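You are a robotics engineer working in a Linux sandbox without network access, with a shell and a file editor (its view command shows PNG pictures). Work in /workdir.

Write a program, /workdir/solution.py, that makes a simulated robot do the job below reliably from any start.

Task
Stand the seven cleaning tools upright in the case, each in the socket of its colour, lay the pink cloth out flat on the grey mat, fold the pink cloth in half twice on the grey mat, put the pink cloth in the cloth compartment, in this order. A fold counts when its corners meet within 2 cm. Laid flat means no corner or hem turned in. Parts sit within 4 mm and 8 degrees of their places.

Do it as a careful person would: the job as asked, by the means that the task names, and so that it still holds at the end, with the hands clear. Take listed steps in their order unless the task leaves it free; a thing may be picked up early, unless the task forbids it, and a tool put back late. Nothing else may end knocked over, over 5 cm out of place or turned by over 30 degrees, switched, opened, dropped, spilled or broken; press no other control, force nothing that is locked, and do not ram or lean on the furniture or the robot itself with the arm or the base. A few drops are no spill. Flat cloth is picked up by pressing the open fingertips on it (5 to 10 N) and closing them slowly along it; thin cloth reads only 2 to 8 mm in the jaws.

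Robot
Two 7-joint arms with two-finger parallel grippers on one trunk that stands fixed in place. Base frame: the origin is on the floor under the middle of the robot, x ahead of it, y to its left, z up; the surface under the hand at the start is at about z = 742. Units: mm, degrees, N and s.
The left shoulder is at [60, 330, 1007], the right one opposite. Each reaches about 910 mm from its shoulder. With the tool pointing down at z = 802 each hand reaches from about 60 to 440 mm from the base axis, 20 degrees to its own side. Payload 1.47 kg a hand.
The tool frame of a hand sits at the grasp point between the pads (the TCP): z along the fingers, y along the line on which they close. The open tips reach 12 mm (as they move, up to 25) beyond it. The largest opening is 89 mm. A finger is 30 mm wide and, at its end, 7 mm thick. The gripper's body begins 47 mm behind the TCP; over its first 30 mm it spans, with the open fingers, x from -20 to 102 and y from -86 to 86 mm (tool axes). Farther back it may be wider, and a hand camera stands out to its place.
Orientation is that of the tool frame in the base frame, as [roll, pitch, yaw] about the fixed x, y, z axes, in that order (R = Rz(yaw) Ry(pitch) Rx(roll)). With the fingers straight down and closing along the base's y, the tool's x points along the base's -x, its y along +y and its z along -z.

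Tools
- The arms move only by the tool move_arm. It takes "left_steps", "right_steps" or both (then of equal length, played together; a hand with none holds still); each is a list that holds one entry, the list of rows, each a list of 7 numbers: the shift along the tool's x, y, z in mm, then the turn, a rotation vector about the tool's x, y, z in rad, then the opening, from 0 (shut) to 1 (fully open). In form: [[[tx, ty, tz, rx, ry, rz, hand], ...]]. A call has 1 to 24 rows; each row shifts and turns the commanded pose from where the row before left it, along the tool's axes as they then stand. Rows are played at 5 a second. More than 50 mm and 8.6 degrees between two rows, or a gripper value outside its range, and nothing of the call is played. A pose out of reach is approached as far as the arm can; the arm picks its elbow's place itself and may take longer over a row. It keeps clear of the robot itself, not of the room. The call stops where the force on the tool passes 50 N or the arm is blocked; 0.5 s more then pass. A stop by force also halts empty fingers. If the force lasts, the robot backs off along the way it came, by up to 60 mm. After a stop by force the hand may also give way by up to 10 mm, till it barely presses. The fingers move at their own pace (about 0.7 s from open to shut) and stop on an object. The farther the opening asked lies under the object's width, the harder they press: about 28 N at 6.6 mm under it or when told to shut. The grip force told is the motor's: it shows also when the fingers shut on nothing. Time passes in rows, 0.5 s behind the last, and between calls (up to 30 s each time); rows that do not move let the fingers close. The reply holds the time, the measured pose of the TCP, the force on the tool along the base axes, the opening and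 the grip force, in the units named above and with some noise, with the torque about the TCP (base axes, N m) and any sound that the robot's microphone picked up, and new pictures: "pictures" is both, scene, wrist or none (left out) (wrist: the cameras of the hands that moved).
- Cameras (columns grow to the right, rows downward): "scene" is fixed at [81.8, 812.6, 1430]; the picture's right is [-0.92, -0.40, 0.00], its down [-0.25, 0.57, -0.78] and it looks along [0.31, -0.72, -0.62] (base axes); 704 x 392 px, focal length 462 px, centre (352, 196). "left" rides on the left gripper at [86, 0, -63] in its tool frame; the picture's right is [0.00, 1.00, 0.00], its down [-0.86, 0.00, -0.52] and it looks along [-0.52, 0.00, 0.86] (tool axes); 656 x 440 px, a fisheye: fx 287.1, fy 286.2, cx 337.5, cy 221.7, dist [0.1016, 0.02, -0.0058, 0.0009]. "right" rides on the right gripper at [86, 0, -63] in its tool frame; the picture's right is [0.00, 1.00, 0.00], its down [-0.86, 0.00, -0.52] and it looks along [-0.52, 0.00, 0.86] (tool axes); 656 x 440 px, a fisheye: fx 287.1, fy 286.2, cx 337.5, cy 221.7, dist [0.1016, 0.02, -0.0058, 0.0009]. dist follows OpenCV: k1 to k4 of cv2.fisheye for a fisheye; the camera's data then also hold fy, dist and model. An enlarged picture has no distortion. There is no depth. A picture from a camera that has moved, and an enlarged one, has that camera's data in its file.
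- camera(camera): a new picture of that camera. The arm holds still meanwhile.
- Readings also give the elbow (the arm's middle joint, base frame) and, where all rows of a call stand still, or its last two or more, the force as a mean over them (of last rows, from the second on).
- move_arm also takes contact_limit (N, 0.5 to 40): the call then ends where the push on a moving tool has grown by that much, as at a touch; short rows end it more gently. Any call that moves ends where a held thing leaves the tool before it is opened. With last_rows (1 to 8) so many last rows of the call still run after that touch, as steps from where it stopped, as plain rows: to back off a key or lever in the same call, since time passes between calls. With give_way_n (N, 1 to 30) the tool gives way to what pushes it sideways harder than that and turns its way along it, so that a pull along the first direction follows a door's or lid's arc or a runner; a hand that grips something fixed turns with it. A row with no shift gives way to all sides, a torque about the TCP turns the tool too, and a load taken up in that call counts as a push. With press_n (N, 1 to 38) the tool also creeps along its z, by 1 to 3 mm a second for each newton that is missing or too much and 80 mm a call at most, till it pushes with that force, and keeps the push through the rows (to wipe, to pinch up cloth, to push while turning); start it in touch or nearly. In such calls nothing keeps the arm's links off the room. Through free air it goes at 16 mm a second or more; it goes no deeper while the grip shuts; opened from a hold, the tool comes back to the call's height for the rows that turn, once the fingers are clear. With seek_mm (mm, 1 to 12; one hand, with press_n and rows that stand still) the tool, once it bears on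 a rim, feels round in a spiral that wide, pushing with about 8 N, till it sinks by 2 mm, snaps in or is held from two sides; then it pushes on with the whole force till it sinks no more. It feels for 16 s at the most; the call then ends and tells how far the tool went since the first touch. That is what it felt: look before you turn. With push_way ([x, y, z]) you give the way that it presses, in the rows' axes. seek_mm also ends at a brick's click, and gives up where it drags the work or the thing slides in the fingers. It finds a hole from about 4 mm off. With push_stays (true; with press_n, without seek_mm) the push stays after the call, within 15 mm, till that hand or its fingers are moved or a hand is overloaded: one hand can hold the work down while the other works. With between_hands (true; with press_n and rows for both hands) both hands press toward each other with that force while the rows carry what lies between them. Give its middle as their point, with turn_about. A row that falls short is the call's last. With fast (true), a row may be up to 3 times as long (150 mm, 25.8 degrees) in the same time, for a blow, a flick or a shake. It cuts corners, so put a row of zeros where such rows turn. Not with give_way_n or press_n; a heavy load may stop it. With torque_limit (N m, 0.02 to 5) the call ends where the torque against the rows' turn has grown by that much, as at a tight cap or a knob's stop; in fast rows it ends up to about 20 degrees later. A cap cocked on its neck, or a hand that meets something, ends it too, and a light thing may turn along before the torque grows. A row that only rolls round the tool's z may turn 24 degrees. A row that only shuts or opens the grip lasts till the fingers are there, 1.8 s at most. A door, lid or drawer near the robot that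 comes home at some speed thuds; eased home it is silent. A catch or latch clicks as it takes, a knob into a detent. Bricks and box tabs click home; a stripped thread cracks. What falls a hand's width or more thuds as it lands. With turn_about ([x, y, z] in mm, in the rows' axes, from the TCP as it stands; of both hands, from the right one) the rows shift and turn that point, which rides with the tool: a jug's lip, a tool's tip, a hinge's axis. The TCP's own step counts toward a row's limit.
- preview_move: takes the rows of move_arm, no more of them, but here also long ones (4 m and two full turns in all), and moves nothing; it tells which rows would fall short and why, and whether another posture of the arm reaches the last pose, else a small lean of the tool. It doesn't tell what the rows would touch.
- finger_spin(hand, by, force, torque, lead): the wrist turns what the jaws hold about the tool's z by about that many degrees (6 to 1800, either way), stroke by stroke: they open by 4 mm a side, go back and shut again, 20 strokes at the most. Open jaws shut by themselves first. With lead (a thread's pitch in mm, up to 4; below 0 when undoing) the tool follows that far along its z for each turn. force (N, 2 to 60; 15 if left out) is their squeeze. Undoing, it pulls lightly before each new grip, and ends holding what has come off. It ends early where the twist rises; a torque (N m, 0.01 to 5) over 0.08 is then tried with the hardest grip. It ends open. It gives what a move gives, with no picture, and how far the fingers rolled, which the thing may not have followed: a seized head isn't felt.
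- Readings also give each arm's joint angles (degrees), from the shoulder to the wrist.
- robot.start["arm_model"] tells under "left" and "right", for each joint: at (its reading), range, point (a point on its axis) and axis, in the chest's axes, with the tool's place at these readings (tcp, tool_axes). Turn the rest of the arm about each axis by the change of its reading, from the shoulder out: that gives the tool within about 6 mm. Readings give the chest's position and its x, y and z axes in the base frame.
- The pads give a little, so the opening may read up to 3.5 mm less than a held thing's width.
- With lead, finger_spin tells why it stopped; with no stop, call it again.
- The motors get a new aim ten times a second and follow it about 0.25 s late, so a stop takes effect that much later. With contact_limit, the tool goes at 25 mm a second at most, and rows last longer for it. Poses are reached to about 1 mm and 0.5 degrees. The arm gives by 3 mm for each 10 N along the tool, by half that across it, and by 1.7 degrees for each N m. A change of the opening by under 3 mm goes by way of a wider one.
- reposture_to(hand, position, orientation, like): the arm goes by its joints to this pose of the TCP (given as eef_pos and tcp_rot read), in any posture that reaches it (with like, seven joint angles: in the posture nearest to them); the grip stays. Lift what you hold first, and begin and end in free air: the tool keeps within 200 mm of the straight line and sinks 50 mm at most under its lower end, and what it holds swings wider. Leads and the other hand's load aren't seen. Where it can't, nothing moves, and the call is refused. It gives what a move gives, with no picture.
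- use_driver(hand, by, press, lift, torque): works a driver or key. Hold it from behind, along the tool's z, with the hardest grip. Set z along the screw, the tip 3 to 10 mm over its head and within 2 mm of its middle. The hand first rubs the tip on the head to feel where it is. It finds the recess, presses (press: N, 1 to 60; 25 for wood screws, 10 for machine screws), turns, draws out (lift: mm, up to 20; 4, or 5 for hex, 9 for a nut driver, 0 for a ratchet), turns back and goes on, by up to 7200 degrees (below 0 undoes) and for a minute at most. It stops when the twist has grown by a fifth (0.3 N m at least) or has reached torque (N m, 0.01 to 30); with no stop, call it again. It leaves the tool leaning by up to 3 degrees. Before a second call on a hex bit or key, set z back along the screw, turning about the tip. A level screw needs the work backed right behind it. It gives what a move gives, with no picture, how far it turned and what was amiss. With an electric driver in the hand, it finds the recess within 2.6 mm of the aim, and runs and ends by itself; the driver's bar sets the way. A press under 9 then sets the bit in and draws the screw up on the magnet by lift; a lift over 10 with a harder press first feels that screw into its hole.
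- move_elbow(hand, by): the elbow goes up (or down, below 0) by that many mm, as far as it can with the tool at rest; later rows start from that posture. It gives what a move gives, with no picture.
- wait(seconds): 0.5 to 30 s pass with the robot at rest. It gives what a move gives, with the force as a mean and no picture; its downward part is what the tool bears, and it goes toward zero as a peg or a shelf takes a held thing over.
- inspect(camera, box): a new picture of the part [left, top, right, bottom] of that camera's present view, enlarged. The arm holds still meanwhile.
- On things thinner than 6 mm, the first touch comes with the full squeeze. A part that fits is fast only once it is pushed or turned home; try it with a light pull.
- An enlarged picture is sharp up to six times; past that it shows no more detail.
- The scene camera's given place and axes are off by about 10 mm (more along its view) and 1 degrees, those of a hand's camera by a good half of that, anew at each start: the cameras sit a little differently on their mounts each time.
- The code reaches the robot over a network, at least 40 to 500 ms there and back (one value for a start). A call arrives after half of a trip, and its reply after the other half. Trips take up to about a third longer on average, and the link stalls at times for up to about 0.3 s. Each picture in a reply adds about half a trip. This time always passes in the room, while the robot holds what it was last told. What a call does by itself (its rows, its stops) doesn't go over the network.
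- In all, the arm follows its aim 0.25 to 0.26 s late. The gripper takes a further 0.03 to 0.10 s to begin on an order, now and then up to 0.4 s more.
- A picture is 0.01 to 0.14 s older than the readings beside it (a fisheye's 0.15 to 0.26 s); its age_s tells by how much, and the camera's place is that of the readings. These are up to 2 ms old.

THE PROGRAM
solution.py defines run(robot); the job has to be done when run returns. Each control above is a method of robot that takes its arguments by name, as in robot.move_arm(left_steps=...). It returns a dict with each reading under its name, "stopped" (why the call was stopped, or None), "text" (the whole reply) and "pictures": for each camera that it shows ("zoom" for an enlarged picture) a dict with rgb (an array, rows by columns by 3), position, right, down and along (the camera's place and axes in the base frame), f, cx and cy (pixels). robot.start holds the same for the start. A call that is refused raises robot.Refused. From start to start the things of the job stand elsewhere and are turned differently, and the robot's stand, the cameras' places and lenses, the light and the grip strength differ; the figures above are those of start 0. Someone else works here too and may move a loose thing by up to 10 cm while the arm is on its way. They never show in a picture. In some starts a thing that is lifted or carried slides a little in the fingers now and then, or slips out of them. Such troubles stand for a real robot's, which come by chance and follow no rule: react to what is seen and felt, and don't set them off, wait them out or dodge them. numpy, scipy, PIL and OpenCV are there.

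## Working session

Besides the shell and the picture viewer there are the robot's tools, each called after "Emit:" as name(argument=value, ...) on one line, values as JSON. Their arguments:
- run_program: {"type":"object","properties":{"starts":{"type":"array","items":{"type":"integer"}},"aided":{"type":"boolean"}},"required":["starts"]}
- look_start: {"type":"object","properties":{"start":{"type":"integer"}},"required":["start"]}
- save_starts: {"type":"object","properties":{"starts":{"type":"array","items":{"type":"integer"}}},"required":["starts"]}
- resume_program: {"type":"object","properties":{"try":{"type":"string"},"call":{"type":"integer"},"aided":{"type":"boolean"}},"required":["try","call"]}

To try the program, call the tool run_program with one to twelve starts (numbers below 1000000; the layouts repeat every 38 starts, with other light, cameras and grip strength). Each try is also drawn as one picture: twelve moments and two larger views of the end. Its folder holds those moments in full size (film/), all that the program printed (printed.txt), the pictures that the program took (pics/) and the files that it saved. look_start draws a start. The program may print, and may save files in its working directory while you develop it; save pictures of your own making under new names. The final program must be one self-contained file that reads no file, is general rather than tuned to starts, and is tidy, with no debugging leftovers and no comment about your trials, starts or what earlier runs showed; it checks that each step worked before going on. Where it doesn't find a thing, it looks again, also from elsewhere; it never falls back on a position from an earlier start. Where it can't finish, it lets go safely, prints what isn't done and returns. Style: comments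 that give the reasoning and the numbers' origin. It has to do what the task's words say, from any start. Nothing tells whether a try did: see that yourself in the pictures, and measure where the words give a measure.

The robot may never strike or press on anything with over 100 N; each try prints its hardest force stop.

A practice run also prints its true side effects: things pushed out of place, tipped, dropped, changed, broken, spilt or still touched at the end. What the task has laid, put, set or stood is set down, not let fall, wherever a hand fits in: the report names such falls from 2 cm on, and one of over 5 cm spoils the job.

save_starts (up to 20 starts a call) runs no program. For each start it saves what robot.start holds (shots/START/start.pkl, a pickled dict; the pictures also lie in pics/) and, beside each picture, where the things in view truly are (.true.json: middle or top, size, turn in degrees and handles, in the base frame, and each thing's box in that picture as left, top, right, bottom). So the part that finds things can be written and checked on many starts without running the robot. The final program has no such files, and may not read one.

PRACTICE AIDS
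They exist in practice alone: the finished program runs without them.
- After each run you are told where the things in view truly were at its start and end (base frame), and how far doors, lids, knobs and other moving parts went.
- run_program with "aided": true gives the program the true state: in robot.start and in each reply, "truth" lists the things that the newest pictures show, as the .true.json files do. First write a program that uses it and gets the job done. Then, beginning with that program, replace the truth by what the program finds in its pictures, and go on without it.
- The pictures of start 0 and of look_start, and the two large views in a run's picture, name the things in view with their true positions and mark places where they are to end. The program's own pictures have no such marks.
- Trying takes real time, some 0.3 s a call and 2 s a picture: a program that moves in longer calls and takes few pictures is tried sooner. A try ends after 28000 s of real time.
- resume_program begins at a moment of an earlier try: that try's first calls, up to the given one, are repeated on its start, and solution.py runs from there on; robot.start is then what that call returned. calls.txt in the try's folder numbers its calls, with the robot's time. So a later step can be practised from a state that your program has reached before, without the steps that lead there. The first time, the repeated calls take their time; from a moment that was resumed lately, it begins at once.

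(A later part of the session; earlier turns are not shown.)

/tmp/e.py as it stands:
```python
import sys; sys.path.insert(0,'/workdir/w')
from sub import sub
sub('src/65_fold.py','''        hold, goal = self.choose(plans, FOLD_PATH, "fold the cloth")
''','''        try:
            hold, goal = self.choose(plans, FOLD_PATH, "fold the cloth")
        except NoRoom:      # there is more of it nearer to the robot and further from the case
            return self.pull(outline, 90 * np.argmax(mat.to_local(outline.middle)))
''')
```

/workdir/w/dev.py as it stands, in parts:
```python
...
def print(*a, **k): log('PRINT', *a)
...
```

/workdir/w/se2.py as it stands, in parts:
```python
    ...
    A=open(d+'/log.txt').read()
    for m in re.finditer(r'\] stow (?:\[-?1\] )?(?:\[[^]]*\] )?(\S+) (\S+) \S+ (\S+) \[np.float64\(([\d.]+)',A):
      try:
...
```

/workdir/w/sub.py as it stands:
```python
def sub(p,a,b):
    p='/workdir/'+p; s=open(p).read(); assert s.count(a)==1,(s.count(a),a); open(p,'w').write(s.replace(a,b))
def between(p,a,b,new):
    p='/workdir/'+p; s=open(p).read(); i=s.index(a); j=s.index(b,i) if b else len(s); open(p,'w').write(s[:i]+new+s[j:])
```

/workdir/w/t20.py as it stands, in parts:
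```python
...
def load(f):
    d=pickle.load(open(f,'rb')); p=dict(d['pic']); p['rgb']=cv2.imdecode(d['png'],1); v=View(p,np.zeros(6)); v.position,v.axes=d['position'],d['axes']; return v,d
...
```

```bash
cd /workdir; cat src/40_tools.py
```

```text
# ------------------------------------------------------------------------------------------
# Packing the tools
# ------------------------------------------------------------------------------------------
SOCKET_DEPTH = CASE_TOP - CASE_FLOOR
SIDE_ROOM = 5.0     # between each open finger and the tool; neighbours stand from 18 mm away
GOOD_CLEARANCE = 4.0
TALLEST = max(kind.height for kind in KINDS)


@dataclass(frozen=True)
class Grip:
    """A way to hold a tool: the fingertips at a height on it, and the hand tilted from its axis
    toward the camera's side, about the line on which the fingers close."""
    hand: Hand
    kind: Kind
    tilt: float
    height: float

    @classmethod
    def for_packing(cls, hand, kind, tilt):
        """With 22 mm of the pads on the tool, as long as that leaves 5 mm over the case."""
        return cls(hand, kind, tilt, max(kind.shoulder - 22, SOCKET_DEPTH + 5 + corner_drop(tilt)))

    @property
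    def gap(self):
        return 2 * (self.kind.radius + SIDE_ROOM)

    def pose(self, tool, yaw):
        """The hand's pose on the upright tool."""
        return Pose.putting(TIP, tool.at(self.height), yaw, self.tilt * toward(yaw))


class Packer:
    """Takes the tools to their sockets."""

    def __init__(self, site):
        self.site, self.rig = site, site.rig
        self.loads = {}     # for a hand that holds a tool: the tool and the hand's pose as taken

    # -------------------------------------------------------------------------- planning
    def room(self, hand, pose, points, kind):
        """The hand's clearance at a pose on a tool, if it can get there and lift from there.
        The fingers are meant to come close to case and table, so 2 mm are enough for those."""
        if not (hand.reaches(pose) and hand.reaches(pose + 120 * UP)):
            return -np.inf
        points = pose.to_base(points)
        fixed = self.site.fixed_clearance(points)
        return min(self.site.tool_clearance(points, kind), fixed if fixed < 2 else np.inf)

    def best_yaw(self, grip, tool):
        """The clearance and yaw of the roomiest way round that an upright tool can be held."""
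        points, options = hand_points(grip.hand, grip.gap), []
        for twist in range(-112, 113, 7):
            yaw = grip.hand.heading(tool.foot) + twist
            room = self.room(grip.hand, grip.pose(tool, yaw), points, tool.kind)
            options.append((min(room, 14) - abs(twist) / 60, room, yaw))
        return max(options)[1:]

    def choose_grip(self, tool):
        """The straightest grip with room and reach both at the tool and at its socket (or else
        the roomiest), and its clearance."""
        options = []
        for tilt, hand in itertools.product((0, 10, 20, -10, 30, -20, 38, 46), self.rig.hands):
            grip = Grip.for_packing(hand, tool.kind, tilt)
            options.append((grip, min(self.best_yaw(grip, at)[0] for at in (tool, self.site.socket(tool.kind)))))
            if options[-1][1] >= GOOD_CLEARANCE:
                break
        return max(options, key=lambda option: option[1])

    def choose_order(self, kinds):
        """The usual order; but a hand that has to lean out over the near sockets to reach the
        far ones must fill those first."""
        site, known = self.site, self.site.tools

        def tightest(order):
            site.tools, rooms = dict(known), [GOOD_CLEARANCE]
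            for kind in order:
                rooms += [self.choose_grip(known[kind])[1]] if known[kind].upright else []
                site.tools[kind] = site.socket(kind)
            site.tools = known
            return min(rooms)

        def lateness(kind, weight):
            return KINDS.index(kind) - weight * length(site.socket(kind).foot - self.rig.left.shoulder)

        if tightest(kinds) >= GOOD_CLEARANCE:
            return kinds
        return max((sorted(kinds, key=lambda kind: lateness(kind, weight)) for weight in (0, 0.03, 0.1, 1)), key=tightest)

    def free_places(self, kind):
        """Places on the bare table with 40 mm of room round them; roomy ones in easy reach first."""
        site = self.site
        places = level_grid(site.mat.to_base(TABLE_FROM_MAT.mean(axis=0)), 400, TABLE_Z, 40).reshape(-1, 3)
        places = places[site.on_table(places, 60) & (site.ground(places) == TABLE_Z)]
        rooms = np.array([min(site.tool_clearance(place[None], kind), site.case_distance(place[None])[0],
                              site.mat.to_local(place)[1] - MAT_SIZE[1] / 2) for place in places])
        costs = np.abs(length(places - self.rig.left.shoulder) - 560) / 5 - np.minimum(rooms, 110)
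        return [places[index] for index in np.argsort(costs) if rooms[index] > 40 + kind.radius]

    def grips_on_lying(self, tool, leans, shares=(0.7, 0.5)):
        """Each (grip, pose) with room on a lying tool, at these shares of its length. The fingers
        lean toward its foot by one of the given angles, with the camera toward its top (side 1)
        or toward its foot (-1)."""
        kind = tool.kind
        for (side, lean), share, hand in itertools.product(leans, shares, self.rig.hands):
            grip = Grip(hand, kind, side * (90 - lean), share * kind.shoulder)
            fingers = -np.sin(np.radians(lean)) * tool.axis - np.cos(np.radians(lean)) * UP
            past_axis = (kind.radius - 3 - corner_drop(lean)) / -fingers[2]
            pose = Pose.putting(TIP, tool.at(grip.height) + past_axis * fingers,
                                bearing(side * tool.axis), -lean * tool.axis[:2])
            if self.room(hand, pose, hand_points(hand, grip.gap), kind) > 2:
                yield grip, pose

    # -------------------------------------------------------------------------- moving
    def descend(self, hand, pose, heights):
        """Comes down on a pose in stages, each of which takes out what the last one missed.
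        Going on downward keeps the play in the joints to one side."""
        for height in heights:
            self.rig.move(hand.to(pose + height * UP, stride=12))

    def held(self, hand):
        tool, pose = self.loads[hand]
        return tool.carried(pose, hand.pose)

    def take(self, grip, pose):
        """Takes a tool at about that pose. Someone may have moved it, or put another beside it,
        so the hand looks again from just above and feels its way down."""
        site, rig, hand, kind = self.site, self.rig, grip.hand, grip.kind
        rig.rest(rig.other(hand))
        expected = site.tools[kind]
        over = expected.hull()[:, 2].max() + 20 + corner_drop(length(pose.lean)) - pose.to_base(TIP)[2]
        # A steeply tilted hand has its camera right over the tool, so it looks from further back.
        end_on = bool(expected.upright and length((pose.to_base(hand.camera_at) - expected.foot)[:2]) < 25)
        site.travel(hand, pose + over * UP + end_on * at_height(-55 * toward(pose.yaw), TALLEST - kind.height), grip.gap)
        rig.settle()
        site.check_neighbours(hand.look(), expected)
        tool = refit_tool(hand.look_closely(expected.hull(30)), expected)
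        if tool is None:
            raise Setback(f"the {kind.name} is no longer where it was")
        pose = pose.moved_with(expected.frame, tool.frame)
        self.descend(hand, pose, end_on * [over + TALLEST - kind.height] + [over - 8, over - 14])
        if rig.move(hand.to(pose, stride=4), contact_limit=4) and hand.pose.tcp[2] > pose.tcp[2] + 4:
            raise Setback(f"the fingers met something on their way to the {kind.name}")
        rig.move(hand.to(gap=2 * kind.radius - 8, rows=2), hand.to(rows=2))
        if abs(hand.gap - 2 * kind.radius) > 4:
            raise Setback(f"the {kind.name} is not between the fingers")
        self.loads[hand] = tool.carried(pose, hand.pose), hand.pose
        del site.tools[kind]

    def release(self, hand):
        tool, gap = self.held(hand), hand.gap + 2 * SIDE_ROOM
        del self.loads[hand]
        self.rig.move(hand.to(gap=gap), hand.to(rows=2))
        self.rig.move(hand.to(hand.pose + (tool.hull()[:, 2].max() + 30 - hand.tip[2]) * UP, stride=12))

    def set_down(self, hand, pose):
        """Lowers a held tool until it bears on what is under it, and lets go."""
        self.site.travel(hand, pose + 25 * UP, load=self.held(hand).hull())
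        self.rig.move(hand.to(pose + -10 * UP, stride=2), contact_limit=3)
        self.release(hand)

    def insert(self, grip):
        site, rig, hand, kind = self.site, self.rig, grip.hand, grip.kind
        yaw = self.best_yaw(grip, site.socket(kind))[1]
        site.travel(hand, grip.pose(site.socket(kind), yaw) + (SOCKET_DEPTH + 30) * UP, load=self.held(hand).hull())
        # Seen from the same place, rings and tool share the camera's errors, which so cancel.
        rig.settle()
        if not site.follow_case(hand.look_closely(socket_field(site.case))):
            raise Setback("the case is no longer where it was")
        tool = refit_held(hand.look_closely(self.held(hand).hull(20)), self.held(hand), hand.pose)
        if tool is None:
            raise Setback(f"the {kind.name} has shifted too far in the fingers")
        axis = tool.axis @ hand.pose.axes
        tilt = np.degrees(np.arctan2(axis[0], -axis[2]))
        home = Pose.putting(hand.pose.to_local(tool.foot), site.socket(kind).foot, yaw, tilt * toward(yaw))
        self.descend(hand, home + SOCKET_DEPTH * UP, (20, 12, 6))
        rig.move(hand.to(home + -8 * UP, stride=2), contact_limit=4)
        if hand.gap < 2 * kind.radius - 5:
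            raise Slipped(f"the {kind.name} has left the fingers")
        if hand.pose.tcp[2] - home.tcp[2] > 6:      # it bears on the rim or binds
            rig.move(hand.to(rows=3), press_n=8, seek_mm=4, push_way=(-UP @ hand.pose.axes).tolist())
        log('inserted', kind.name, hand.pose.tcp - home.tcp)
        if hand.pose.tcp[2] - home.tcp[2] > SOCKET_DEPTH / 2:
            raise Setback(f"the {kind.name} did not go into its socket")
        self.release(hand)
        site.tools[kind] = site.socket(kind)

    def stand_up(self, tool):
        """Stands a fallen tool on a free place. The hand can't go level so near the table, so
        it takes the tool at a slant and makes the quarter turn through the vertical. Where
        there is no room for that, the tool is first laid where there is."""
        kind, slants = tool.kind, ((1, 28), (-1, 45))
        places = self.free_places(kind)
        for (grip, pose), place in itertools.product(self.grips_on_lying(tool, slants), places):
            room, yaw = self.best_yaw(grip, Tool(kind, place, UP))
            if room > 3 * GOOD_CLEARANCE:
                self.take(grip, pose)
                foot = grip.hand.pose.to_local(self.held(grip.hand).foot)
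                return self.set_down(grip.hand, Pose.putting(foot, place, yaw, grip.tilt * toward(yaw)))
        steep = self.grips_on_lying(tool, itertools.product((1, -1), (0, 20, -20)), (0.5, 0.7, 0.3, 0.9, 0.2, 0.1))
        for (grip, pose), place, turn in itertools.product(steep, places, range(0, 360, 45)):
            axis = at_height(toward(turn), 0)
            laid = Tool(kind, place + kind.radius * UP - kind.height / 2 * axis, axis)
            goal = pose.moved_with(tool.frame, laid.frame) + (laid.foot[2] - tool.foot[2]) * UP
            if (self.room(grip.hand, goal, hand_points(grip.hand, grip.gap), kind) > GOOD_CLEARANCE
                    and any(self.grips_on_lying(laid, slants))):
                self.take(grip, pose)
                return self.set_down(grip.hand, goal)
        raise NoRoom(f"there is no way to stand the {kind.name} up")

    def let_go(self):
        """Puts back what a hand still holds, and takes the hands clear."""
        for hand in self.rig.hands:
            if hand in self.loads and hand.gap > hand.asked_gap + 3:
                self.set_down(hand, self.loads[hand][1])
            self.loads.pop(hand, None)
            if hand.tip[2] < TABLE_Z + 120:
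                self.rig.move(hand.to(gap=max(hand.gap + 6, hand.asked_gap)), hand.to(hand.pose + 60 * UP, stride=12))
            self.rig.rest(hand)

    def step(self):
        """Looks the table over and packs what is loose. Tells whether all was packed already."""
        site = self.site
        site.find_tools()
        loose = [kind for kind in KINDS if kind in site.tools and not site.packed(kind)]
        if not loose and len(site.tools) < len(KINDS):
            raise Setback("not found: " + ", ".join(kind.name for kind in KINDS if kind not in site.tools))
        for kind in self.choose_order(loose):
            tool = site.tools[kind]
            # One that there is no room for may get some when the others are out of its way.
            with suppress(NoRoom):
                if not tool.upright:
                    self.stand_up(site.right_way_round(tool))
                    break
                grip, room = self.choose_grip(tool)
                if room > 0:
                    self.take(grip, grip.pose(tool, self.best_yaw(grip, tool)[1]))
                    self.insert(grip)
        return not loose
```

```bash
cd /workdir; sed -n '222,262p' runs/097_start184/log.txt | cut -c1-200; grep -n -E 'orange|PRINT' runs/097_start184/log.txt | head -20 | cut -c1-200; python3 -c "
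import pickle,glob
s=pickle.load(open(sorted(glob.glob('shots/*/start.pkl'))[0],'rb'))
m=s['arm_model']['left']
print([j['range'] for j in m['joints']] if 'joints' in m else m)"; sed -n 217p runs/097_start184/calls.txt | cut -c1-300
```

```text
[222 313s]   . e_arm 4  1r L [424.  553.6 818.4] F[0.3 0.5 0.3] g33.8/0 J[-38  25   5 108   2  75   7]  
[223 315s]   . e_arm 6  2r L [424.9 553.6 878.8] F[-0.4 -0.1  0.8] g39.6/0 J[-38  20   5 105   2  83   7]  
[224 316s]   . e_arm 2  1r L [425.2 553.8 946.8] F[ 0.3 -0.1  0. ] g39.6/0 J[-38  17   5  98   3  93   8]  
[225 318s]   . e_arm 6  1r L [ 359.3  501.8 1031.2] F[ 0.1  0.  -0.2] g88.2/0 J[-36 -26   5 131   2  75  -7]  
[226 321s]   . e_arm 8  2r L [ 545.6  239.8 1061.2] F[0.2 0.8 0.3] g88.2/0 J[-18 -16  26 124  11  47  -8]  
[228 322s]   case True 7 [594.7 321.2] 93.37
[229 325s]   . e_arm 7  1r L [ 547.7  523.6 1061.2] F[-0.3  0.  -0.1] g88.2/0 J[-31   5  10  97  -1  73   1]  
[232 328s]   . e_arm 4  2r L [ 471.8  374.6 1060.7] F[ 0.6 -0.5 -0.1] g88.2/0 J[-28 -18  18 120   6  72  -5]  
[235 331s]   . e_arm 4  2r L [ 540.7  226.  1060.1] F[ 1.3 -0.2 -0.7] g88.2/0 J[-18  -2  30 105   1  72  -1]  
[238 334s]   . e_arm 4  1r L [ 476.1   74.  1060.7] F[-0.2 -0.8 -0.1] g88.2/0 J[ -8  -3  38 105   2  72  -1]  
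[240 335s]   spot green gel pot 4 [-0.2 -0.1  0. ]
[240 335s]   spot purple dropper bottle 4 [0.8 1.  0.5]
[240 335s]   spot yellow keyboard brush 4 [-0.1  2.2  0. ]
[240 335s]   spot blue screen spray 4 [1.  1.7 0.5]
[240 335s]   spot teal lens pen 4 [1.7 1.3 0. ]
[240 335s]   spot orange swab tube 4 [-8.6 -7.2  0. ]LYING[-0.8 -0.6  0. ]
[240 335s]   spot red air duster 4 [4.  2.7 0.5]
[241 342s]   . e_arm 11  5r L [357.2 514.  944.8] F[-0.2  0.2 -0.3] g88.2/0 J[-36 -41   5 165   6  31  -5]  
[243 343s]     fit [8.9 8.1 5. ] 0.6 0.45
[243 343s]   refit orange swab tube [ 6.9 10.6  0. ] [0.6 0.5 0. ]LYING[-0.8 -0.7  0. ]
[243 343s]     fit [-0.   0.4  5.1] 0.66 0.99
[243 343s]   refit orange swab tube [ 2.  -2.1  0. ] [0.8 0.7 0. ]LYING[0.8 0.7 0. ]
[243 343s] way [60.2 66.5] [-8.6 -7.2  0. ]LYING[-0.8 -0.6  0. ]
[244 346s]   . e_arm 3  1r L [416.4 467.2 945.8] F[-0.3 -0.4  0.7] g88.2/0 J[-49 -28  37 148 -11  45  26]  
[246 347s]     fit [9.1 8.6 5.2] 0.62 0.39
[246 347s]   refit orange swab tube [ 7.1 11.2  0. ] [0.9 1.  0. ]LYING[-0.8 -0.7  0. ]
[246 347s]     fit [0.1 1.  5.1] 0.7 0.97
[246 347s]   refit orange swab tube [ 2.1 -1.5  0. ] [0.9 1.2 0. ]LYING[0.8 0.7 0. ]
[246 347s] way [122.  136.7] [-8.6 -7.2  0. ]LYING[-0.8 -0.6  0. ]
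[247 349s]   . e_arm 5  1r L [340.  589.5 942.9] F[0.7 0.3 0.1] g88.2/0 J[-37 -22 -16 147  25  48 -37]  
[249 350s]     fit [8.6 8.2 4.5] 0.53 0.44
[249 350s]   refit orange swab tube [ 6.9 10.4  0. ] [0.4 0.6 0. ]LYING[-0.8 -0.6  0. ]
[249 350s]     fit [-0.4  0.5  4.6] 0.59 0.97
[249 350s]   refit orange swab tube [ 1.4 -1.8  0. ] [0.4 0.8 0. ]LYING[0.8 0.7 0. ]
[249 350s] way [175.1 196. ] [-8.6 -7.2  0. ]LYING[-0.8 -0.6  0. ]
[249 350s] grip orange swab tube l 90
[250 352s]   . e_arm 1  1r L [341.  588.1 942.7] F[-0.5  0.  -0.2] g88.2/0 J[-37 -22 -16 147  25  48 -36]  
[251 354s]   . e_arm 7  1r L [434.7 566.  811. ] F[-0.2  0.1 -0.6] g34.6/0 J[-30  10  -2 134   1  36   8]  
[254 355s]     fit [-0.3  1.1  4.9] 0.48 0.62
[254 355s]   refit orange swab tube [-2.2  3.5  0. ] [-8.6 -6.5  0. ]LYING[-0.8 -0.7  0. ]
[255 356s]   . e_arm 1  1r L [435.9 564.9 800. ] F[ 0.4 -0.3  0.6] g34.6/0 J[-29  11  -2 134   1  35  13]  
30:[55 78s]   spot orange swab tube 4 [ -0.7 -13.    0. ]LYING[-0.1 -1.   0. ]
57:[79 113s]   refit orange swab tube None None
141:[158 220s]   refit orange swab tube [-2.1  3.3  0. ] [ 0.6 -9.9  0. ]LYING[-0. -1.  0.]
143:[158 220s]   refit orange swab tube [3.8 2.  0. ] [0.9 1.2 0. ]LYING[0. 1. 0.]
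147:[161 222s]   refit orange swab tube [-1.8  3.2  0. ] [  0.8 -10.1   0. ]LYING[-0. -1.  0.]
149:[161 222s]   refit orange swab tube [3.7 2.1 0. ] [1.1 1.2 0. ]LYING[0. 1. 0.]
154:[165 227s]   refit orange swab tube [-1.6  3.1  0. ] [  0.7 -10.2   0. ]LYING[-0. -1.  0.]
156:[165 227s]   refit orange swab tube [3.6 1.8 0. ] [1.1 0.9 0. ]LYING[0. 1. 0.]
158:[165 227s] grip orange swab tube l 90
162:[170 233s]   refit orange swab tube [-2.3  2.5  0. ] [  0.3 -10.7   0. ]LYING[-0. -1.  0.]
185:[196 268s]   spot orange swab tube 4 [-0.2 -9.8  0. ]LYING[-0.7 -0.7  0. ]
189:[199 275s]   refit orange swab tube [2.9 9.3 0. ] [0.9 1.1 0. ]LYING[-0.7 -0.7  0. ]
191:[199 275s]   refit orange swab tube [-8.4  3.7  0. ] [1.  1.3 0. ]LYING[0.7 0.7 0. ]
195:[202 279s]   refit orange swab tube [3.  9.2 0. ] [1. 1. 0.]LYING[-0.7 -0.7  0. ]
197:[202 279s]   refit orange swab tube [-8.3  3.6  0. ] [1.1 1.2 0. ]LYING[0.7 0.7 0. ]
201:[205 282s]   refit orange swab tube [3.3 9.2 0. ] [1.1 1.3 0. ]LYING[-0.7 -0.7  0. ]
203:[205 282s]   refit orange swab tube [-8.6  3.7  0. ] [0.9 1.2 0. ]LYING[0.7 0.7 0. ]
205:[205 282s] grip orange swab tube l 62
210:[211 288s]   refit orange swab tube [2.9 9.  0. ] [0.7 1.1 0. ]LYING[-0.7 -0.7  0. ]
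217:[217 301s] PRINT Setback: stopped in row 21 (left hand): the force on the tool passed its limit at 50 N (the readings are from after the stop); the commanded pose is now the measured one
{'at': [64.03, -23.16, -39.85, 114.8, -14.69, 83.6, -151.78], 'range': [[-175.0, 175.0], [-116.0, 118.0], [-175.0, 175.0], [-3.0, 181.0], [-175.0, 175.0], [-95.0, 178.0], [-175.0, 175.0]], 'point': [[60.0, 330.0, 0.0], [60.0, 330.0, 0.0], [9.5, 433.6, 269.4], [56.0, 415.0, 285.2], [372.6, 267.6, 321.5], [372.6, 267.6, 321.5], [439.6, 231.7, 224.5]], 'axis': [[0.0, 0.0, -1.0], [0.899, 0.438, 0.0], [0.1723, -0.3536, -0.9194], [0.4321, 0.8659, -0.252], [-0.8758, 0.4696, 0.1116], [0.4725, 0.8813, 0.0], [0.0001, -0.0001, 1.0]], 'slides': [False, False, False, False, False, False, False], 'tcp': [439.6, 231.7, 74.7], 'tool_axes': [[-1.0, -0.0003, 0.0001], [-0.0003, 1.0, 0.0001], [-0.0001, 0.0001, -1.0]]}
217 301.3 s move_arm
```

```bash
cd /workdir; cat src/35_site.py
```

```text
# ------------------------------------------------------------------------------------------
# What stands where, and how much room a hand has among it
# ------------------------------------------------------------------------------------------
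def finger_reach(gap):
    """How far the fingertips lie beyond the TCP; they swing back as they open."""
    return float(np.interp(gap, [0, 15, 30, 45, 60, 75, 89], [24.3, 25.2, 24.9, 23.4, 21, 17.2, 12.3]))


def corner_drop(tilt):
    """How far a fingertip's corner lies under its middle when the hand is tilted edgeways."""
    return 15 * abs(np.sin(np.radians(tilt)))


@lru_cache
def hand_points(hand, gap):
    """Points on the outside of the hand, in the tool's axes, from boxes round its parts."""
    pad, end, knuckle = gap / 2, finger_reach(gap), 52 + 0.38 * gap
    finger = [(-15, 15, pad, pad + 7, end - 15, end), (-15, 15, pad, pad + 13, end - 52, end - 15),
              (-9, 9, pad, pad + 23, end - 52, end - 28), (-10, 10, pad, (pad + 23 + knuckle) / 2, end - 60, end - 45),
              (-10, 10, pad, knuckle, end - 85, end - 58)]
    boxes = [(box, 5) for box in finger] + [((a, b, -d, -c, e, f), 5) for a, b, c, d, e, f in finger]
    x, y, z = hand.camera_at
    boxes += [((-27, 27, -52, 52, -90, -47), 9), ((-56, 45, -50, 50, -290, -75), 20),
              ((x - 14, x + 28, y - 15, y + 15, z - 34, z + 10), 9), ((30, x, -6, 6, -115, z - 15), 12)]
    points = []
    for box, pitch in boxes:
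        low, high = np.array(box[::2], float), np.array(box[1::2], float)
        lines = [np.linspace(a, b, int((b - a) / pitch) + 2) for a, b in zip(low, high)]
        solid = np.stack(np.meshgrid(*lines), axis=-1).reshape(-1, 3)
        points.append(solid[np.any((solid == low) | (solid == high), axis=1)])
    return np.concatenate(points)


class Site:
    """The latest knowledge of the table."""

    def __init__(self, rig):
        self.rig = rig
        self.case = self.mat = None
        self.tools = {}

    def socket(self, kind):
        """The tool as it is to stand."""
        return Tool(kind, at_height(self.case.to_base(kind.socket), CASE_FLOOR), UP)

    def packed(self, kind):
        tool = self.tools.get(kind)
        return tool is not None and tool.upright and length(tool.foot - self.socket(kind).foot) < 4

    def on_table(self, points, margin=0.0):
        local = self.mat.to_local(points)
        return np.all((local > TABLE_FROM_MAT[0] + margin) & (local < TABLE_FROM_MAT[1] - margin), axis=-1)

    def ground(self, points):
        """The height of what a thing would rest on at these places."""
        def within(local, size):
            return np.all(np.abs(local) < size / 2, axis=-1)

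        in_case = self.case.to_local(points)
        return np.select([within(in_case - COMPARTMENT_AT, COMPARTMENT_SIZE), within(in_case, CASE_SIZE),
                          within(self.mat.to_local(points), MAT_SIZE)], [CASE_FLOOR, CASE_TOP, MAT_Z], TABLE_Z)

    def case_distance(self, points):
        local = self.case.to_local(points)
        hollow = np.abs(local - COMPARTMENT_AT).max(axis=1) - COMPARTMENT_SIZE / 2
        solid = outside(*(np.abs(local) - CASE_SIZE / 2).T, points[:, 2] - CASE_TOP)
        return np.maximum(solid, np.minimum(-hollow, points[:, 2] - CASE_FLOOR))

    def fixed_clearance(self, points):
        """The least distance of these points from the table, the wall and the case."""
        wall = TABLE_FROM_MAT[1, 0] - self.mat.to_local(points)[:, 0].max()
        return min(points[:, 2].min() - TABLE_Z, wall, self.case_distance(points).min())

    def tool_clearance(self, points, ignore=None):
        return min((tool.distance(points).min() for tool in self.tools.values() if tool.kind is not ignore),
                   default=np.inf)

    def clearance(self, points):
        return min(self.fixed_clearance(points), self.tool_clearance(points))

    def travel(self, hand, goal, gap=None, load=()):
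        """Up, across and down, high enough to pass everything by 15 mm, also with the points
        of a load. The way across curves round the shoulder, where the arm can't go."""
        start = hand.pose
        points = np.concatenate([hand_points(hand, max(hand.gap, gap or 0)), start.to_local(np.reshape(load, (-1, 3)))])
        for height in min(start.tcp[2], goal.tcp[2]) + np.arange(0, 190, 10):
            ends = [[hand.heading(pose.tcp), length((pose.tcp - hand.shoulder)[:2]), max(pose.tcp[2], height),
                     wrap(pose.yaw, hand.heading(pose.tcp)), *pose.lean] for pose in (start, goal)]
            path = [hand.raised(Pose(at_height(hand.shoulder[:2] + radius * toward(heading), z), yaw, np.array(lean)), 0)
                    for heading, radius, z, yaw, *lean in np.linspace(*ends, 31)]
            if all(self.clearance(pose.to_base(points)) > 15 for pose in path):
                break
        self.rig.move(hand.to(path[0], stride=25))
        self.rig.move(*(hand.to(pose, gap) for pose in path[10::10]), hand.to(goal, stride=30))

    def look_down(self, hand, place, distance=400, slant=0):
        self.rig.move(hand.to(hand.view_pose(at_height(place, TABLE_Z), distance, slant), OPEN))
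        self.rig.settle()
        return hand.look()

    def search(self, hand, spot, name):
        """Looks at the table from one place after another on this hand's side."""
        for x, y in ((540, 220), (680, 300), (440, 150), (600, 60), (600, 450)):
            view = self.look_down(hand, (x, 80 + y * hand.side))
            found = spot(view)
            if found:
                return found
        raise Setback(f"the {name} was not found")

    def balance_white(self, hand):
        """The table round the case is neutral, so its colour is that of the light and camera."""
        view = hand.look()
        points = at_height(self.case.middle + 230 * toward(np.arange(0, 360, 2)), TABLE_Z)
        colours = np.stack([view.sample(channel, points) for channel in cv2.split(view.picture["rgb"])], axis=1)
        colours = colours[view.shows(points) & (colours.max(axis=1) < 250)].astype(float)
        if len(colours) > 10:
            light = colours[colours.min(axis=1) >= np.median(colours.min(axis=1))]
            hand.white = np.clip(np.median(light / light.mean(axis=1, keepdims=True), axis=0), 0.85, 1.15)

    def calibrate(self, hand, views, doubt):
        """The given camera poses are off by more than the sockets' play. Seen from several
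        sides and distances, the rings fix both the camera's true mount and the case."""
        sightings = []
        for distance, slant, twist in views:
            field = socket_field(self.case)
            self.rig.move(hand.to(hand.view_pose(field.mean(axis=0), distance, slant, twist, above=8)))
            self.rig.settle()
            if not sightings:
                self.balance_white(hand)
            view = hand.look_closely(field)
            rings = ring_middles(view, self.case)
            if len(rings) >= 3:
                sightings.append((view.picture, list(rings), view.project(at_height(list(rings.values()), CASE_TOP))))
        if len(sightings) < len(views) - 1:
            raise Setback("the rings were not seen well enough to calibrate")
        mount, case, errors = fit_mount(sightings, self.case, doubt)
        if errors.max() > 2:
            raise Setback("the views of the rings disagree")
        hand.mount = mount
        return case

    def survey(self):
        """Finds case and mat, and calibrates both cameras."""
        rig, left, right = self.rig, self.rig.left, self.rig.right
        rig.rest(right)
        rig.rest(left)
        self.case = self.search(left, spot_case, "case")
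        self.case = self.calibrate(left, ((380, 0, 0), (280, 0, 90), (220, -20, 0), (280, 0, -90), (330, 20, -20)), 30)
        rig.rest(left)
        self.calibrate(right, ((440, 15, 0), (400, 15, 70), (340, 0, 0), (400, 15, -70)), 1)
        self.mat = self.search(right, spot_mat, "mat")
        rig.rest(right)
        return True

    def follow_case(self, view):
        """Updates the case from the rings in a picture; tells whether they were about there."""
        rings = ring_middles(view, self.case)
        while rings:
            local, seen = np.array([kind.socket for kind in rings], float), np.array(list(rings.values()))
            # One or two rings can only confirm the case's place and trim it a little.
            shift = np.clip((seen - self.case.to_base(local)).mean(axis=0), -3, 3)
            case = fit_frame(local, seen) if len(rings) > 2 else Frame(self.case.middle + shift, self.case.turn)
            errors = length(case.to_base(local) - seen)
            if errors.max() < 0.8:
                packed = [kind for kind in KINDS if self.packed(kind)]
                self.case = case
                self.tools.update({kind: self.socket(kind) for kind in packed})
                return True
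            del rings[list(rings)[np.argmax(errors)]]
        return False

    def check_case(self, hand):
        """Looks closely at the rings, and for the whole case anew if they aren't there."""
        for slant in (0, 0, 12):
            field = socket_field(self.case)
            self.rig.move(hand.to(hand.view_pose(field.mean(axis=0), 380, slant, above=8)))
            self.rig.settle()
            if self.follow_case(hand.look_closely(field)):
                return
            self.case = self.search(hand, spot_case, "case")
        raise Setback("the rings on the case were not seen clearly")

    def spot_tool(self, kind, views, least=0.35):
        """The tool as it best explains these pictures: packed, standing or lying. Or None."""
        matches = [colour_match(view.rgb, kind) for view in views]

        def best_two(scores):
            """A true place looks right from two sides, even if it is hidden from others."""
            return np.tensordot([0.4, 0.6], np.sort(scores, axis=0)[-2:], 1)

        def rated(foot, axis, lowest=0.0):
            foot, axis = (array.reshape(-1, 3) for array in np.broadcast_arrays(foot, axis))
            if not len(foot):
                return 0, None
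            scores = best_two([Tool(kind, foot, axis).likeness(*seen, lowest) for seen in zip(views, matches)])
            return scores.max(), Tool(kind, foot[np.argmax(scores)], axis[np.argmax(scores)])

        def coloured(points):
            return points[best_two([view.sample(match, points) for view, match in zip(views, matches)]) > 0.5]

        places = level_grid(self.mat.to_base(TABLE_FROM_MAT.mean(axis=0)), 480, 0, 3.0).reshape(-1, 3)
        places = places[self.on_table(places, -30)]
        places[:, 2] = self.ground(places)
        level = at_height(toward(np.arange(0, 360, 12)), 0)
        low = 0.35 * kind.body      # under the label's white letters
        packed = rated(self.socket(kind).foot + level_grid(np.zeros(2), 2, 0, 2.0), UP, CASE_TOP - CASE_FLOOR)
        standing = rated(coloured(places + low * UP) - low * UP, UP)
        lying = rated(coloured(places + kind.radius * UP)[:, None] - low * level, level)
        # The more freedom a guess has, the better it has to fit.
        score, tool = max(packed, standing, (lying[0] - 0.1, lying[1]), key=lambda entry: entry[0])
        offset = length((tool.at(low) - self.socket(kind).foot)[:2])
        # Little shows of a packed tool, and it may pass for a loose one near its socket. So one
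        # that has been felt to go in counts as packed unless it is plainly seen elsewhere.
        if self.packed(kind) and (score < 0.6 or offset < 50):
            return self.socket(kind)
        if offset < 25:     # the ring of an empty socket has the same colour, and scores up to 0.62
            return self.socket(kind) if score > 0.65 else None
        return tool if score > least else None

    def find_tools(self):
        """Looks the table over until all the tools are found. Packed ones hide each other, so
        where there is doubt it looks at the sockets from close by, and then everywhere else."""
        hand, views = self.rig.left, []
        self.rig.rest(self.rig.right)
        self.rig.rest(hand)
        self.check_case(hand)
        for places, distance in ((self.mat.to_base([(-20, 580), (-90, 430), (-20, 280), (-90, 130)]), 400),
                                 (self.case.to_base([(-120, -70), (-120, 70)]), 290),
                                 (self.mat.to_base([(60, -40), (160, 250), (160, 500)]), 400)):
            views += [self.look_down(hand, place, distance, slant=-12) for place in places]
            found = {kind: self.spot_tool(kind, views) for kind in KINDS}
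            self.tools = {kind: tool for kind, tool in found.items() if tool}
            if all(tool and tool.foot[2] < CASE_TOP for tool in found.values()):
                return

    def right_way_round(self, tool):
        """Only the edges of its neutral top tell which way a fallen tool points. A shadow or
        a highlight may blur them in one view, so three are taken."""
        hand, guesses, contrasts = self.rig.left, [tool, tool.reversed], np.zeros(2)
        self.rig.rest(self.rig.right)
        for slant, aside in ((25, 0), (0, 20), (0, -20)):
            self.rig.move(hand.to(hand.view_pose(tool.at(tool.kind.body / 2), 290, slant, aside=aside), OPEN))
            self.rig.settle()
            view = hand.look_closely(tool.hull(45))
            fits = [refit_tool(view, guess) or guess for guess in guesses]
            contrasts += [fit.contrast for fit in fits]
            log('way', contrasts * 100, terr(tool))
        return fits[np.argmax(contrasts)]

    def check_neighbours(self, view, tool):
        """Makes sure that no other tool has been put near this one since the table was seen."""
        for kind, known in self.tools.items():
            if kind is not tool.kind and not self.packed(kind) and length(known.foot - tool.foot) < 220:
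                seen = self.spot_tool(kind, [view, view], 0.7)
                if seen and seen.upright and length(seen.foot - known.foot) > 20 and refit_tool(view, seen):
                    raise Setback(f"the {kind.name} has been moved")
```

```bash
cd /workdir; grep -v '  \. ' runs/097_start186/log.txt | sed -n '/\] flip/,/anchor/p' | cut -c1-190 | sed 's/np.float64//g'; grep -h -E '\] (TEST|STOWED)' runs/097_*/log.txt | cut -c1-150; python3 w/se2.py 097; ls runs/097_start186/{o,k}*.png | tr '\n' ' '
```

```text
[358 640s] flip [395.4 -91. ] [-0.  1.] 259.44
[365 656s] scooped 3.7 max 21 [[-155, -221, 5], [-164, 57, 1], [-159, 65, 1], [-170, -208, -2]] top 19.0
[371 668s] FOLDED max 18 [[-158, 67, 4], [-164, 57, 1], [-158, 67, 1], [-173, 57, 2]] top 30.0
[375 673s] outline area 0.25 open 0.24 top 772.0 truth [[353, -88, 746], [347, -98, 743], [353, -88, 743], [338, -98, 744]]
[375 673s] folded? 2 [138.  134.7 135.8 145. ] [ 7.8  2.8  4.  11.4]
[380 682s]   case True 3 [565.6 187.3] 16.73
[380 682s] stow [1] [565.6 187.3] -46.41 61.73 45.0 1 [(0.0)] [(9.0), (2.9999999999999987), (0.0), (0.0), (0.0), (0.0)]
[390 696s] PATTED max 18 [[-158, 67, 4], [-164, 57, 1], [-159, 67, 1], [-174, 57, 2]] top 30.0
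[396 712s] pinched l 2.4 corner [ 3.3  0.5 -5.4]
[400 715s] TEST [[-9, 2, 87], [5, 0, -4], [3, 0, -6], [-1, 0, -21]]
[400 715s] left? 0.88
[403 720s] PRINT Setback: a corner of the cloth stayed on the mat
[411 732s] outline area 0.24 open 0.24 top 776.0 truth [[346, -93, 771], [347, -100, 743], [347, -102, 745], [344, -98, 756]]
[411 732s] folded? 2 [139.1 146.  134.2 123.1] [ 7.8  5.2 11.1  0.8]
[416 740s]   case True 4 [565.7 187.1] 16.62
[416 740s] stow [1] [565.7 187.1] -38.62 61.62 45.0 1 [(0.0)] [(9.0), (2.9999999999999987), (0.0), (0.0), (0.0), (0.0)]
[426 765s] pinched l 6.3 corner [-3.2  1.  -3.6]
[430 768s] TEST [[-18, -3, 89], [-3, 1, -4], [-12, -2, -26], [-11, -2, -28]]
[430 768s] left? 0.93
[433 773s] PRINT Setback: a corner of the cloth stayed on the mat
[441 784s] outline area 0.2 open 0.2 top 793.0 truth [[345, -99, 778], [345, -111, 746], [347, -113, 755], [339, -104, 783]]
[441 784s] folded? 2 [132.7 138.5 130.2  93.7] [ 5.1 10.1 13.7 11.3]
[441 784s] flat? 0.2 [132.7 138.5 130.2  93.7] [ 5.1 10.1 13.7 11.3]
[445 788s] outline area 0.2 open 0.2 top 793.0 truth [[345, -99, 778], [345, -111, 746], [347, -113, 755], [339, -104, 783]]
[454 801s] anchor left -1 [ 413.6 -217.7]
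[396 853s] TEST [[-6, 0, -7], [-3, 0, -12], [4, 1, -23], [5, 0, -28]]
[421 910s] STOWED True ([5, 5, 6, 7, 8, 12], [13.0, 6.0, 6.0, 12.0]) [[-57.0, -66.0], [-62.0, -66.0], [-65.0, -61.0], [-60.0, -63.0]]
[394 670s] TEST [[2, -3, 6], [0, -1, -11], [1, 1, -21], [-4, 1, -25]]
[417 715s] STOWED True ([4, 4, 6, 10, 11, 15], [15.0, 14.0, 19.0, 5.0]) [[63.0, 61.0], [64.0, 57.0], [61.0, 60.0], [68.0, 60.0]]
[422 688s] TEST [[-12, -5, 90], [-5, 1, -2], [2, 0, -9], [2, -1, -17]]
[452 730s] TEST [[-5, -1, -15], [-7, 0, -24], [-2, 0, -31], [-2, 0, -42]]
[476 775s] STOWED True ([5, 8, 9, 11, 16, 17], [20.0, 5.0, 6.0, 9.0]) [[67.0, -51.0], [73.0, -58.0], [75.0, -53.0], [66.0, -54.0]]
[418 762s] STOWED False ([8, 16, 22, 38, 46, 54], [24.0, 5.0, 5.0, 8.0]) [[-62.0, 51.0], [-90.0, 8.0], [-68.0, 41.0], [-67.0, 49.0]]
[590 1163s] TEST [[0, 2, 0], [-3, 1, -15], [-4, -2, -19], [-4, 2, -32]]
[614 1213s] STOWED True ([5, 6, 7, 9, 11, 14], [11.0, 13.0, 17.0, 5.0]) [[-62.0, -70.0], [-59.0, -65.0], [-57.0, -62.0], [-58.0, -70.0]]
[448 865s] TEST [[4, -1, -5], [6, 1, -5], [5, 0, -14], [11, 1, -21]]
[470 911s] STOWED True ([6, 7, 8, 13, 17, 18], [7.0, 12.0, 6.0, 11.0]) [[-55.0, 58.0], [-58.0, 56.0], [-45.0, 67.0], [-51.0, 52.0]]
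[397 729s] TEST [[4, 5, 6], [-4, 0, -11], [4, 1, -11], [-8, 2, -15]]
[420 776s] STOWED True ([4, 4, 8, 8, 12, 16], [8.0, 5.0, 7.0, 5.0]) [[-69.0, 54.0], [-67.0, 62.0], [-67.0, 58.0], [-70.0, 46.0]]
[514 1007s] TEST [[-2, -1, -7], [2, -1, -9], [-4, 0, -14], [-1, 1, -18]]
[536 1053s] STOWED True ([2, 2, 5, 6, 8, 8], [8.0, 9.0, 8.0, 9.0]) [[-61.0, -60.0], [-60.0, -61.0], [-65.0, -55.0], [-64.0, -54.0]]
[560 868s] TEST [[-3, 0, -1], [-5, -2, -2], [-3, 1, -9], [-6, 2, -22]]
[584 911s] STOWED True ([5, 5, 7, 10, 12, 14], [17.0, 5.0, 9.0, 14.0]) [[-56.0, -64.0], [-64.0, -67.0], [-65.0, -63.0], [-60.0, -63.0]]
[400 715s] TEST [[-9, 2, 87], [5, 0, -4], [3, 0, -6], [-1, 0, -21]]
[430 768s] TEST [[-18, -3, 89], [-3, 1, -4], [-12, -2, -26], [-11, -2, -28]]
097_154 0.0 3.7 P  9 (-10,  0, 1) ( -9, -2, 3) ( -6,  4, 8) ( -7,  1,10) |H 25 [ -5. -17. -22.] |S 12 (  0,  6, 0) (  3,  1, 6) (  3, -4, 7)
097_156 0.0 6.1 P  6 ( -9,  0, 2) ( -7,  5, 4) ( -9, -1, 6) (-10,  2, 8) |H 30 [-17. -25. -30.] |S 15 (  5, -1, 9) (  3, -5,10) (  5, -5,14)
097_158 0.0 3.3 P 12 ( -9, -3, 1) (-10, -4, 3) ( -5,  7, 5) ( -8,  5,10) |H 26 [ -8. -14. -25.] |S 17 (  2, -5, 1) (  8,  2, 4) (  9, -1,15)
097_158 0.0 3.1 P 29 (-16,  8, 1) (-13, -4, 9) ( -9,  0,17) ( -9,  2,29) |H 26 [ -8. -14. -25.] |S 17 (  2, -5, 1) (  8,  2, 4) (  9, -1,15)
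097_161 0.0 4.7 P 14 ( -4,  2, 1) ( -4,  9, 1) ( -7,  0, 8) (-11,  1,11) |H240 [-204. -211. -235.] |S 54 ( -7, 38, 0) (-12, 45, 3) (-10, 50,19)
097_170 0.0 5.6 P  7 (-10, -1, 1) (-11, -2, 5) (-12,  3, 6) ( -8, -1, 8) |H 32 [-14. -18. -32.] |S 14 ( -3,  3, 6) (  3,  4, 8) (  7,  5,12)
097_172 0.0 2.2 P 24 ( -2, 11, 1) (  5, -1, 9) (  0,-11,11) ( -4, 13,11) |H 17 [-14.   1.  -7.] |S 18 (  7, -2, 4) ( -1, -4, 5) (  1, 13,-1)
097_175 0.0 5.9 P 12 ( -8, -7, 1) (-10,  5, 1) (-11,  0, 2) ( -5, -7, 3) |H 24 [-18. -22. -17.] |S 16 (  3, -3, 2) (  5, -7, 3) (  9,-13, 0)
097_180 0.0 3.6 P 11 ( -6,  0, 1) ( -5, -4, 1) ( -8,  7, 2) ( -1,  7, 4) |H 11 [-4.  7.  6.] |S  8 (  0, -2, 1) (  1,  6, 0) (  3,  6, 1)
097_184 0.0 5.6 P  6 ( -6, -5, 1) ( -7, -3, 2) ( -4,  0, 4) ( -8, -1, 5) |H 21 [  1.  -6. -20.] |S 14 (  2,  3, 4) (  6,  0, 9) (  8, -4,12)
/workdir/runs/097_start186 TypeError("'NoneType' object is not subscriptable")
/workdir/runs/097_start186 TypeError("'NoneType' object is not subscriptable")
runs/097_start186/k0400.png runs/097_start186/k0430.png runs/097_start186/o0218.png runs/097_start186/o0222.png runs/097_start186/o0247.png runs/097_start186/o0268.png runs/097_start186/o0289.png runs/097_start186/o0307.png runs/097_start186/o0324.png runs/097_start186/o0358.png runs/097_start186/o0375.png runs/097_start186/o0411.png runs/097_start186/o0441.png runs/097_start186/o0445.png runs/097_start186/o0472.png runs/097_start186/o0485.png runs/097_start186/o0489.png runs/097_start186/o0514.png runs/097_start186/o0534.png runs/097_start186/o0541.png runs/097_start186/o0545.png 
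```

```bash
cd /workdir; for d in runs/094_* runs/097_*; do echo -n "${d#runs/} "; grep -E '\] (FOLDED|PATTED)' $d/log.txt | awk '{printf "%s %s ", substr($3,1,1), $5}'; echo; done | sed 's/start//'; cat w/se2.py; for n in 077 081 095 096; do python3 w/se2.py $n; done; cat w/e.py w/cfgs.py w/res.py
```

```text
094_152 F 21 F 22 P 19 
094_153 F 20 F 9 P 9 
094_155 F 6 F 6 P 6 
094_157 F 6 F 7 P 7 
094_160 F 15 F 8 P 7 
094_163 F 13 F 21 P 18 
094_165 F 11 F 10 P 10 
094_168 F 43 
094_171 F 8 F 11 P 10 
094_178 F 7 F 13 P 12 
094_183 F 19 F 21 P 21 
094_188 F 8 F 7 P 7 
097_154 F 5 F 9 P 9 
097_156 F 12 F 6 P 5 
097_158 F 8 F 12 P 12 
097_161 F 10 F 14 P 13 
097_164 
097_170 F 32 F 5 F 7 P 7 
097_172 F 22 F 24 P 24 
097_175 F 12 F 12 P 12 
097_180 F 9 F 17 F 6 F 11 P 12 
097_184 F 9 F 6 P 6 
097_186 F 18 F 18 P 18 
097_206 
import sys,re,glob,numpy as np
np.set_printoptions(precision=0,suppress=True,linewidth=200)
def rot(P,t):
    t=np.radians(t); return np.c_[P[:,0]*np.cos(t)+P[:,1]*np.sin(t),-P[:,0]*np.sin(t)+P[:,1]*np.cos(t),P[:,2]]
def mx(P): return np.linalg.norm(P[:,None]-P,axis=-1).max()
f=lambda P:' '.join('(%3d,%3d,%2d)'%tuple(np.round(p)) for p in P)
for r in sys.argv[1:]:
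  for d in sorted(glob.glob(f'/workdir/runs/{r}*')):
    A=open(d+'/log.txt').read()
    for m in re.finditer(r'\] stow (?:\[-?1\] )?(?:\[[^]]*\] )?(\S+) (\S+) \S+ (\S+) \[np.float64\(([\d.]+)',A):
      try:
        L=A[m.start():]; t0,t1=float(m[1]),float(m[2])
        P=np.array(eval(re.findall(r'truth (\[.*\]\])',A[:m.start()])[-1]),float)
        l=[x for x in L[:L.index('pinched')].split('\n') if "'press_n': 8" in x][-1]
        tcp=np.array(re.search(r'[LR] \[([^]]*)\]',l)[1].split(),float); tcp[2]=742
        H=np.array(eval(re.search(r'hang max \d+ (\[.*\]\])',L)[1]),float)
        S=np.array(eval(re.findall(r'truth (\[.*\]\])',L[:L.index('STOWED')])[-1]),float)
        g=re.search(r'pinched . (\S+)',L)[1]
        o=np.argsort(P[:,2]); P,H,S=rot(P[o]-tcp,t0),H[o],rot(S[o],t1)
        print(d.split('/')[-1].replace('_start','_').ljust(7),m[4][:3],g,'P%3d'%mx(P),f(P),'|H%3d'%mx(H),H[0,2]-H[1:,2],'|S%3d'%mx(S),f(S[1:]-S[0]))
      except Exception as e: print(d,repr(e))
077_40  0.0 4.4 P  7 (-12,  0, 1) (-11, -1, 3) ( -7,  3, 4) ( -7,  4, 6) |H 21 [ -4.  -9. -21.] |S 11 (  1,  1, 2) (  5,  3, 6) (  8,  0, 8)
077_41  0.0 2.1 P 13 ( -7,  6, 1) ( -5,  4, 3) ( -5, -3, 8) (  0,  9,11) |H 22 [ -7. -21. -15.] |S 19 (-19,  2, 0) (-17, -6, 1) (-16,  9, 4)
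077_43  0.0 3.3 P 11 ( -9,  1, 1) (-10,  6, 2) ( -9, -1, 9) (-11, -1,11) |H 20 [-12. -14. -20.] |S 12 ( -1,  4, 5) (  2, -4, 8) (  6, -6, 9)
077_58  0.0 3.5 P  7 ( -7,  1, 1) ( -8, -3, 6) (-11,  3, 7) ( -5,  2, 8) |H 21 [ -7. -12. -19.] |S 18 ( -2, 10, 5) ( -1, 12, 8) (  7, 14, 9)
077_60  10. 6.6 P  8 (-12,  1, 1) (-13,  2, 2) (-12,  0, 7) (-14,  0, 9) |H 29 [ -8. -12. -27.] |S 19 (-14, 11, 2) ( -6,  1,11) ( -6, -4,12)
077_71  0.0 5.3 P 17 (-11,  3, 1) (-10, -2, 1) ( -9,  3, 3) ( -5,  7,15) |H 31 [ 19.   7. -12.] |S 15 (  7, -5,-3) (  7,-12,-2) ( 11,-11, 5)
077_74  0.0 5.1 P 16 ( -5,  0, 1) ( -4, -4, 1) ( -7,  2, 2) (  8, -1, 9) |H 23 [  6.   7. -16.] |S 11 (  2,  4, 1) (  3,  2, 2) (  9, -1, 7)
081_38  0.0 6.0 P 19 ( -8, -5, 1) ( -1, -8,11) ( -6,  3,12) ( -1, -2,19) |H 16 [-13. -13. -13.] |S 13 (  4,  3, 5) (  4,  1, 9) (  9, -1,10)
081_42  0.0 6.2 P 12 ( -8,  2, 1) (-10,  0, 3) ( -3, -4, 4) ( -8, -3,12) |H 30 [-15. -15. -30.] |S 18 (-10,  0, 5) (-10, -9, 4) ( -9,-13, 9)
081_44  0.0 4.7 P 15 ( -3, -4, 1) ( -5, 10, 1) ( -3, -4, 8) ( -6, -1,12) |H243 [-219. -224. -239.] |S 76 (-44, 62, 0) (-47, 42, 0) (-49, 44, 4)
081_46  0.0 3.6 P 11 (-10,  3, 1) (-11,  5, 5) ( -1,  1, 8) ( -7,  2, 9) |H 18 [ -9. -11. -18.] |S 19 (  2, 12, 6) ( 16,  8, 7) ( 13,  1, 8)
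081_51  0.0 3.0 P 21 ( -8,  5, 1) (  7,-10, 2) ( -4, -4, 3) ( -1,  8, 9) |H 28 [ 12.  -6. -16.] |S 12 ( 10,  1,-1) (  3, -1, 2) (  5,  3,10)
081_55  0.0 4.1 P 24 ( -7, -5, 1) (  5, 14,12) ( -4,  1,13) ( -4,  1,16) |H 13 [ 6. -3.  0.] |S 17 (  7,  7, 1) (  0, -6, 1) ( -3, -8, 2)
081_60  10. 5.5 P 16 ( -6,  4, 1) (-10,  7, 7) ( -7,  1,15) ( -9,  5,17) |H198 [-190. -195. -196.] |S 53 (-18, 51, 0) (-14, 40, 4) (-15, 33, 4)
081_73  0.0 5.2 P 14 ( -8,  1, 1) ( -7, -1, 3) ( -2,  2, 3) ( -3, 10,11) |H 19 [-19. -11. -10.] |S 16 ( 10, -5,10) (  6, -4, 7) ( 11, 10, 7)
096_72  0.0 1.9 P 10 ( -4,  1, 1) ( -3,  2, 3) ( -1,  3, 6) ( -3,  2,11) |H 42 [-32. -34. -41.] |S 27 (  9,-26, 2) (  0,-10, 8) (  2, -8,12)
096_72  0.0 3.5 P 30 (-14,  5, 1) (-11, -1, 9) ( -9,  6,19) ( -4,  5,30) |H 42 [-32. -34. -41.] |S 27 (  9,-26, 2) (  0,-10, 8) (  2, -8,12)
def run(robot):
    site=resumed(robot,*cfg(robot)); f=Folder(site); f.trails=[180,90]; f.gathers=[(66,3),(66,13),(70,16),(76,19)]
    for _ in range(4):
        try:
            if f.step() or len(f.trails)<2: break
        except Setback as e: print(e); f.let_go()
        except Exception: log(traceback.format_exc()); break
LIMIT=0
CFGS={605:([[-7.07, -4.42, -9.7, -0.27, 0.46, -0.1], [-1.23, -2.15, -1.1, -0.12, 0.36, 0.23]], [560.0, -155.0], [618.0, 244.0, -94.0]),
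741:([[-0.43, -1.73, 4.53, -0.34, -0.32, 0.14], [1.87, 3.43, -2.78, -0.24, -0.18, 0.1]], [510.0, -155.0], [621.0, 272.0, -159.0]),
608:([[3.16, 4.57, -6.27, -0.17, -0.27, -0.03], [1.0, -3.99, -2.93, -0.59, 0.04, 0.47]], [510.0, -155.0], [567.0, 186.0, 16.0]),
733:([[-8.91, -2.18, -4.4, 0.67, 0.11, -0.07], [0.86, -0.39, 10.5, -0.03, 0.18, -0.58]], [510.0, -155.0], [613.0, 196.0, -111.0])}
def cfg(robot): return CFGS[min(CFGS,key=lambda t:abs(t-robot.start['time_s']))]
_ORDER=[None]
def layers(site,name,goal):
    site.rig.robot.camera(camera='scene'); C=ctruth()
    if _ORDER[0] is None: _ORDER[0]=np.argsort(C[:,2])
    C=C[_ORDER[0]]; log('ST',name,max(cspread()[0]),np.c_[goal.to_local(C),C[:,2]-site.ground(C[:1])[0]].round().astype(int).tolist(),TRUTH['pink cloth']['top_z']-746)
def resumed(robot, mounts, mat, case):
    rig=Rig(Spy(robot)); site=Site(rig)
    for h,m in zip(rig.hands,mounts): h.mount=np.array(m)
    site.mat=Frame(np.array(mat,float),0); site.case=Frame(np.array(case[:2],float),case[2]); site.tools={k:site.socket(k) for k in KINDS}
    rig.robot.camera(camera='scene'); site.tools.update({k:Tool(k,at_height(TRUTH[k.name]['centre'],TRUTH[k.name]['foot_top_z'][0]),UP) for k in KINDS if k.name in TRUTH})
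    return site
```

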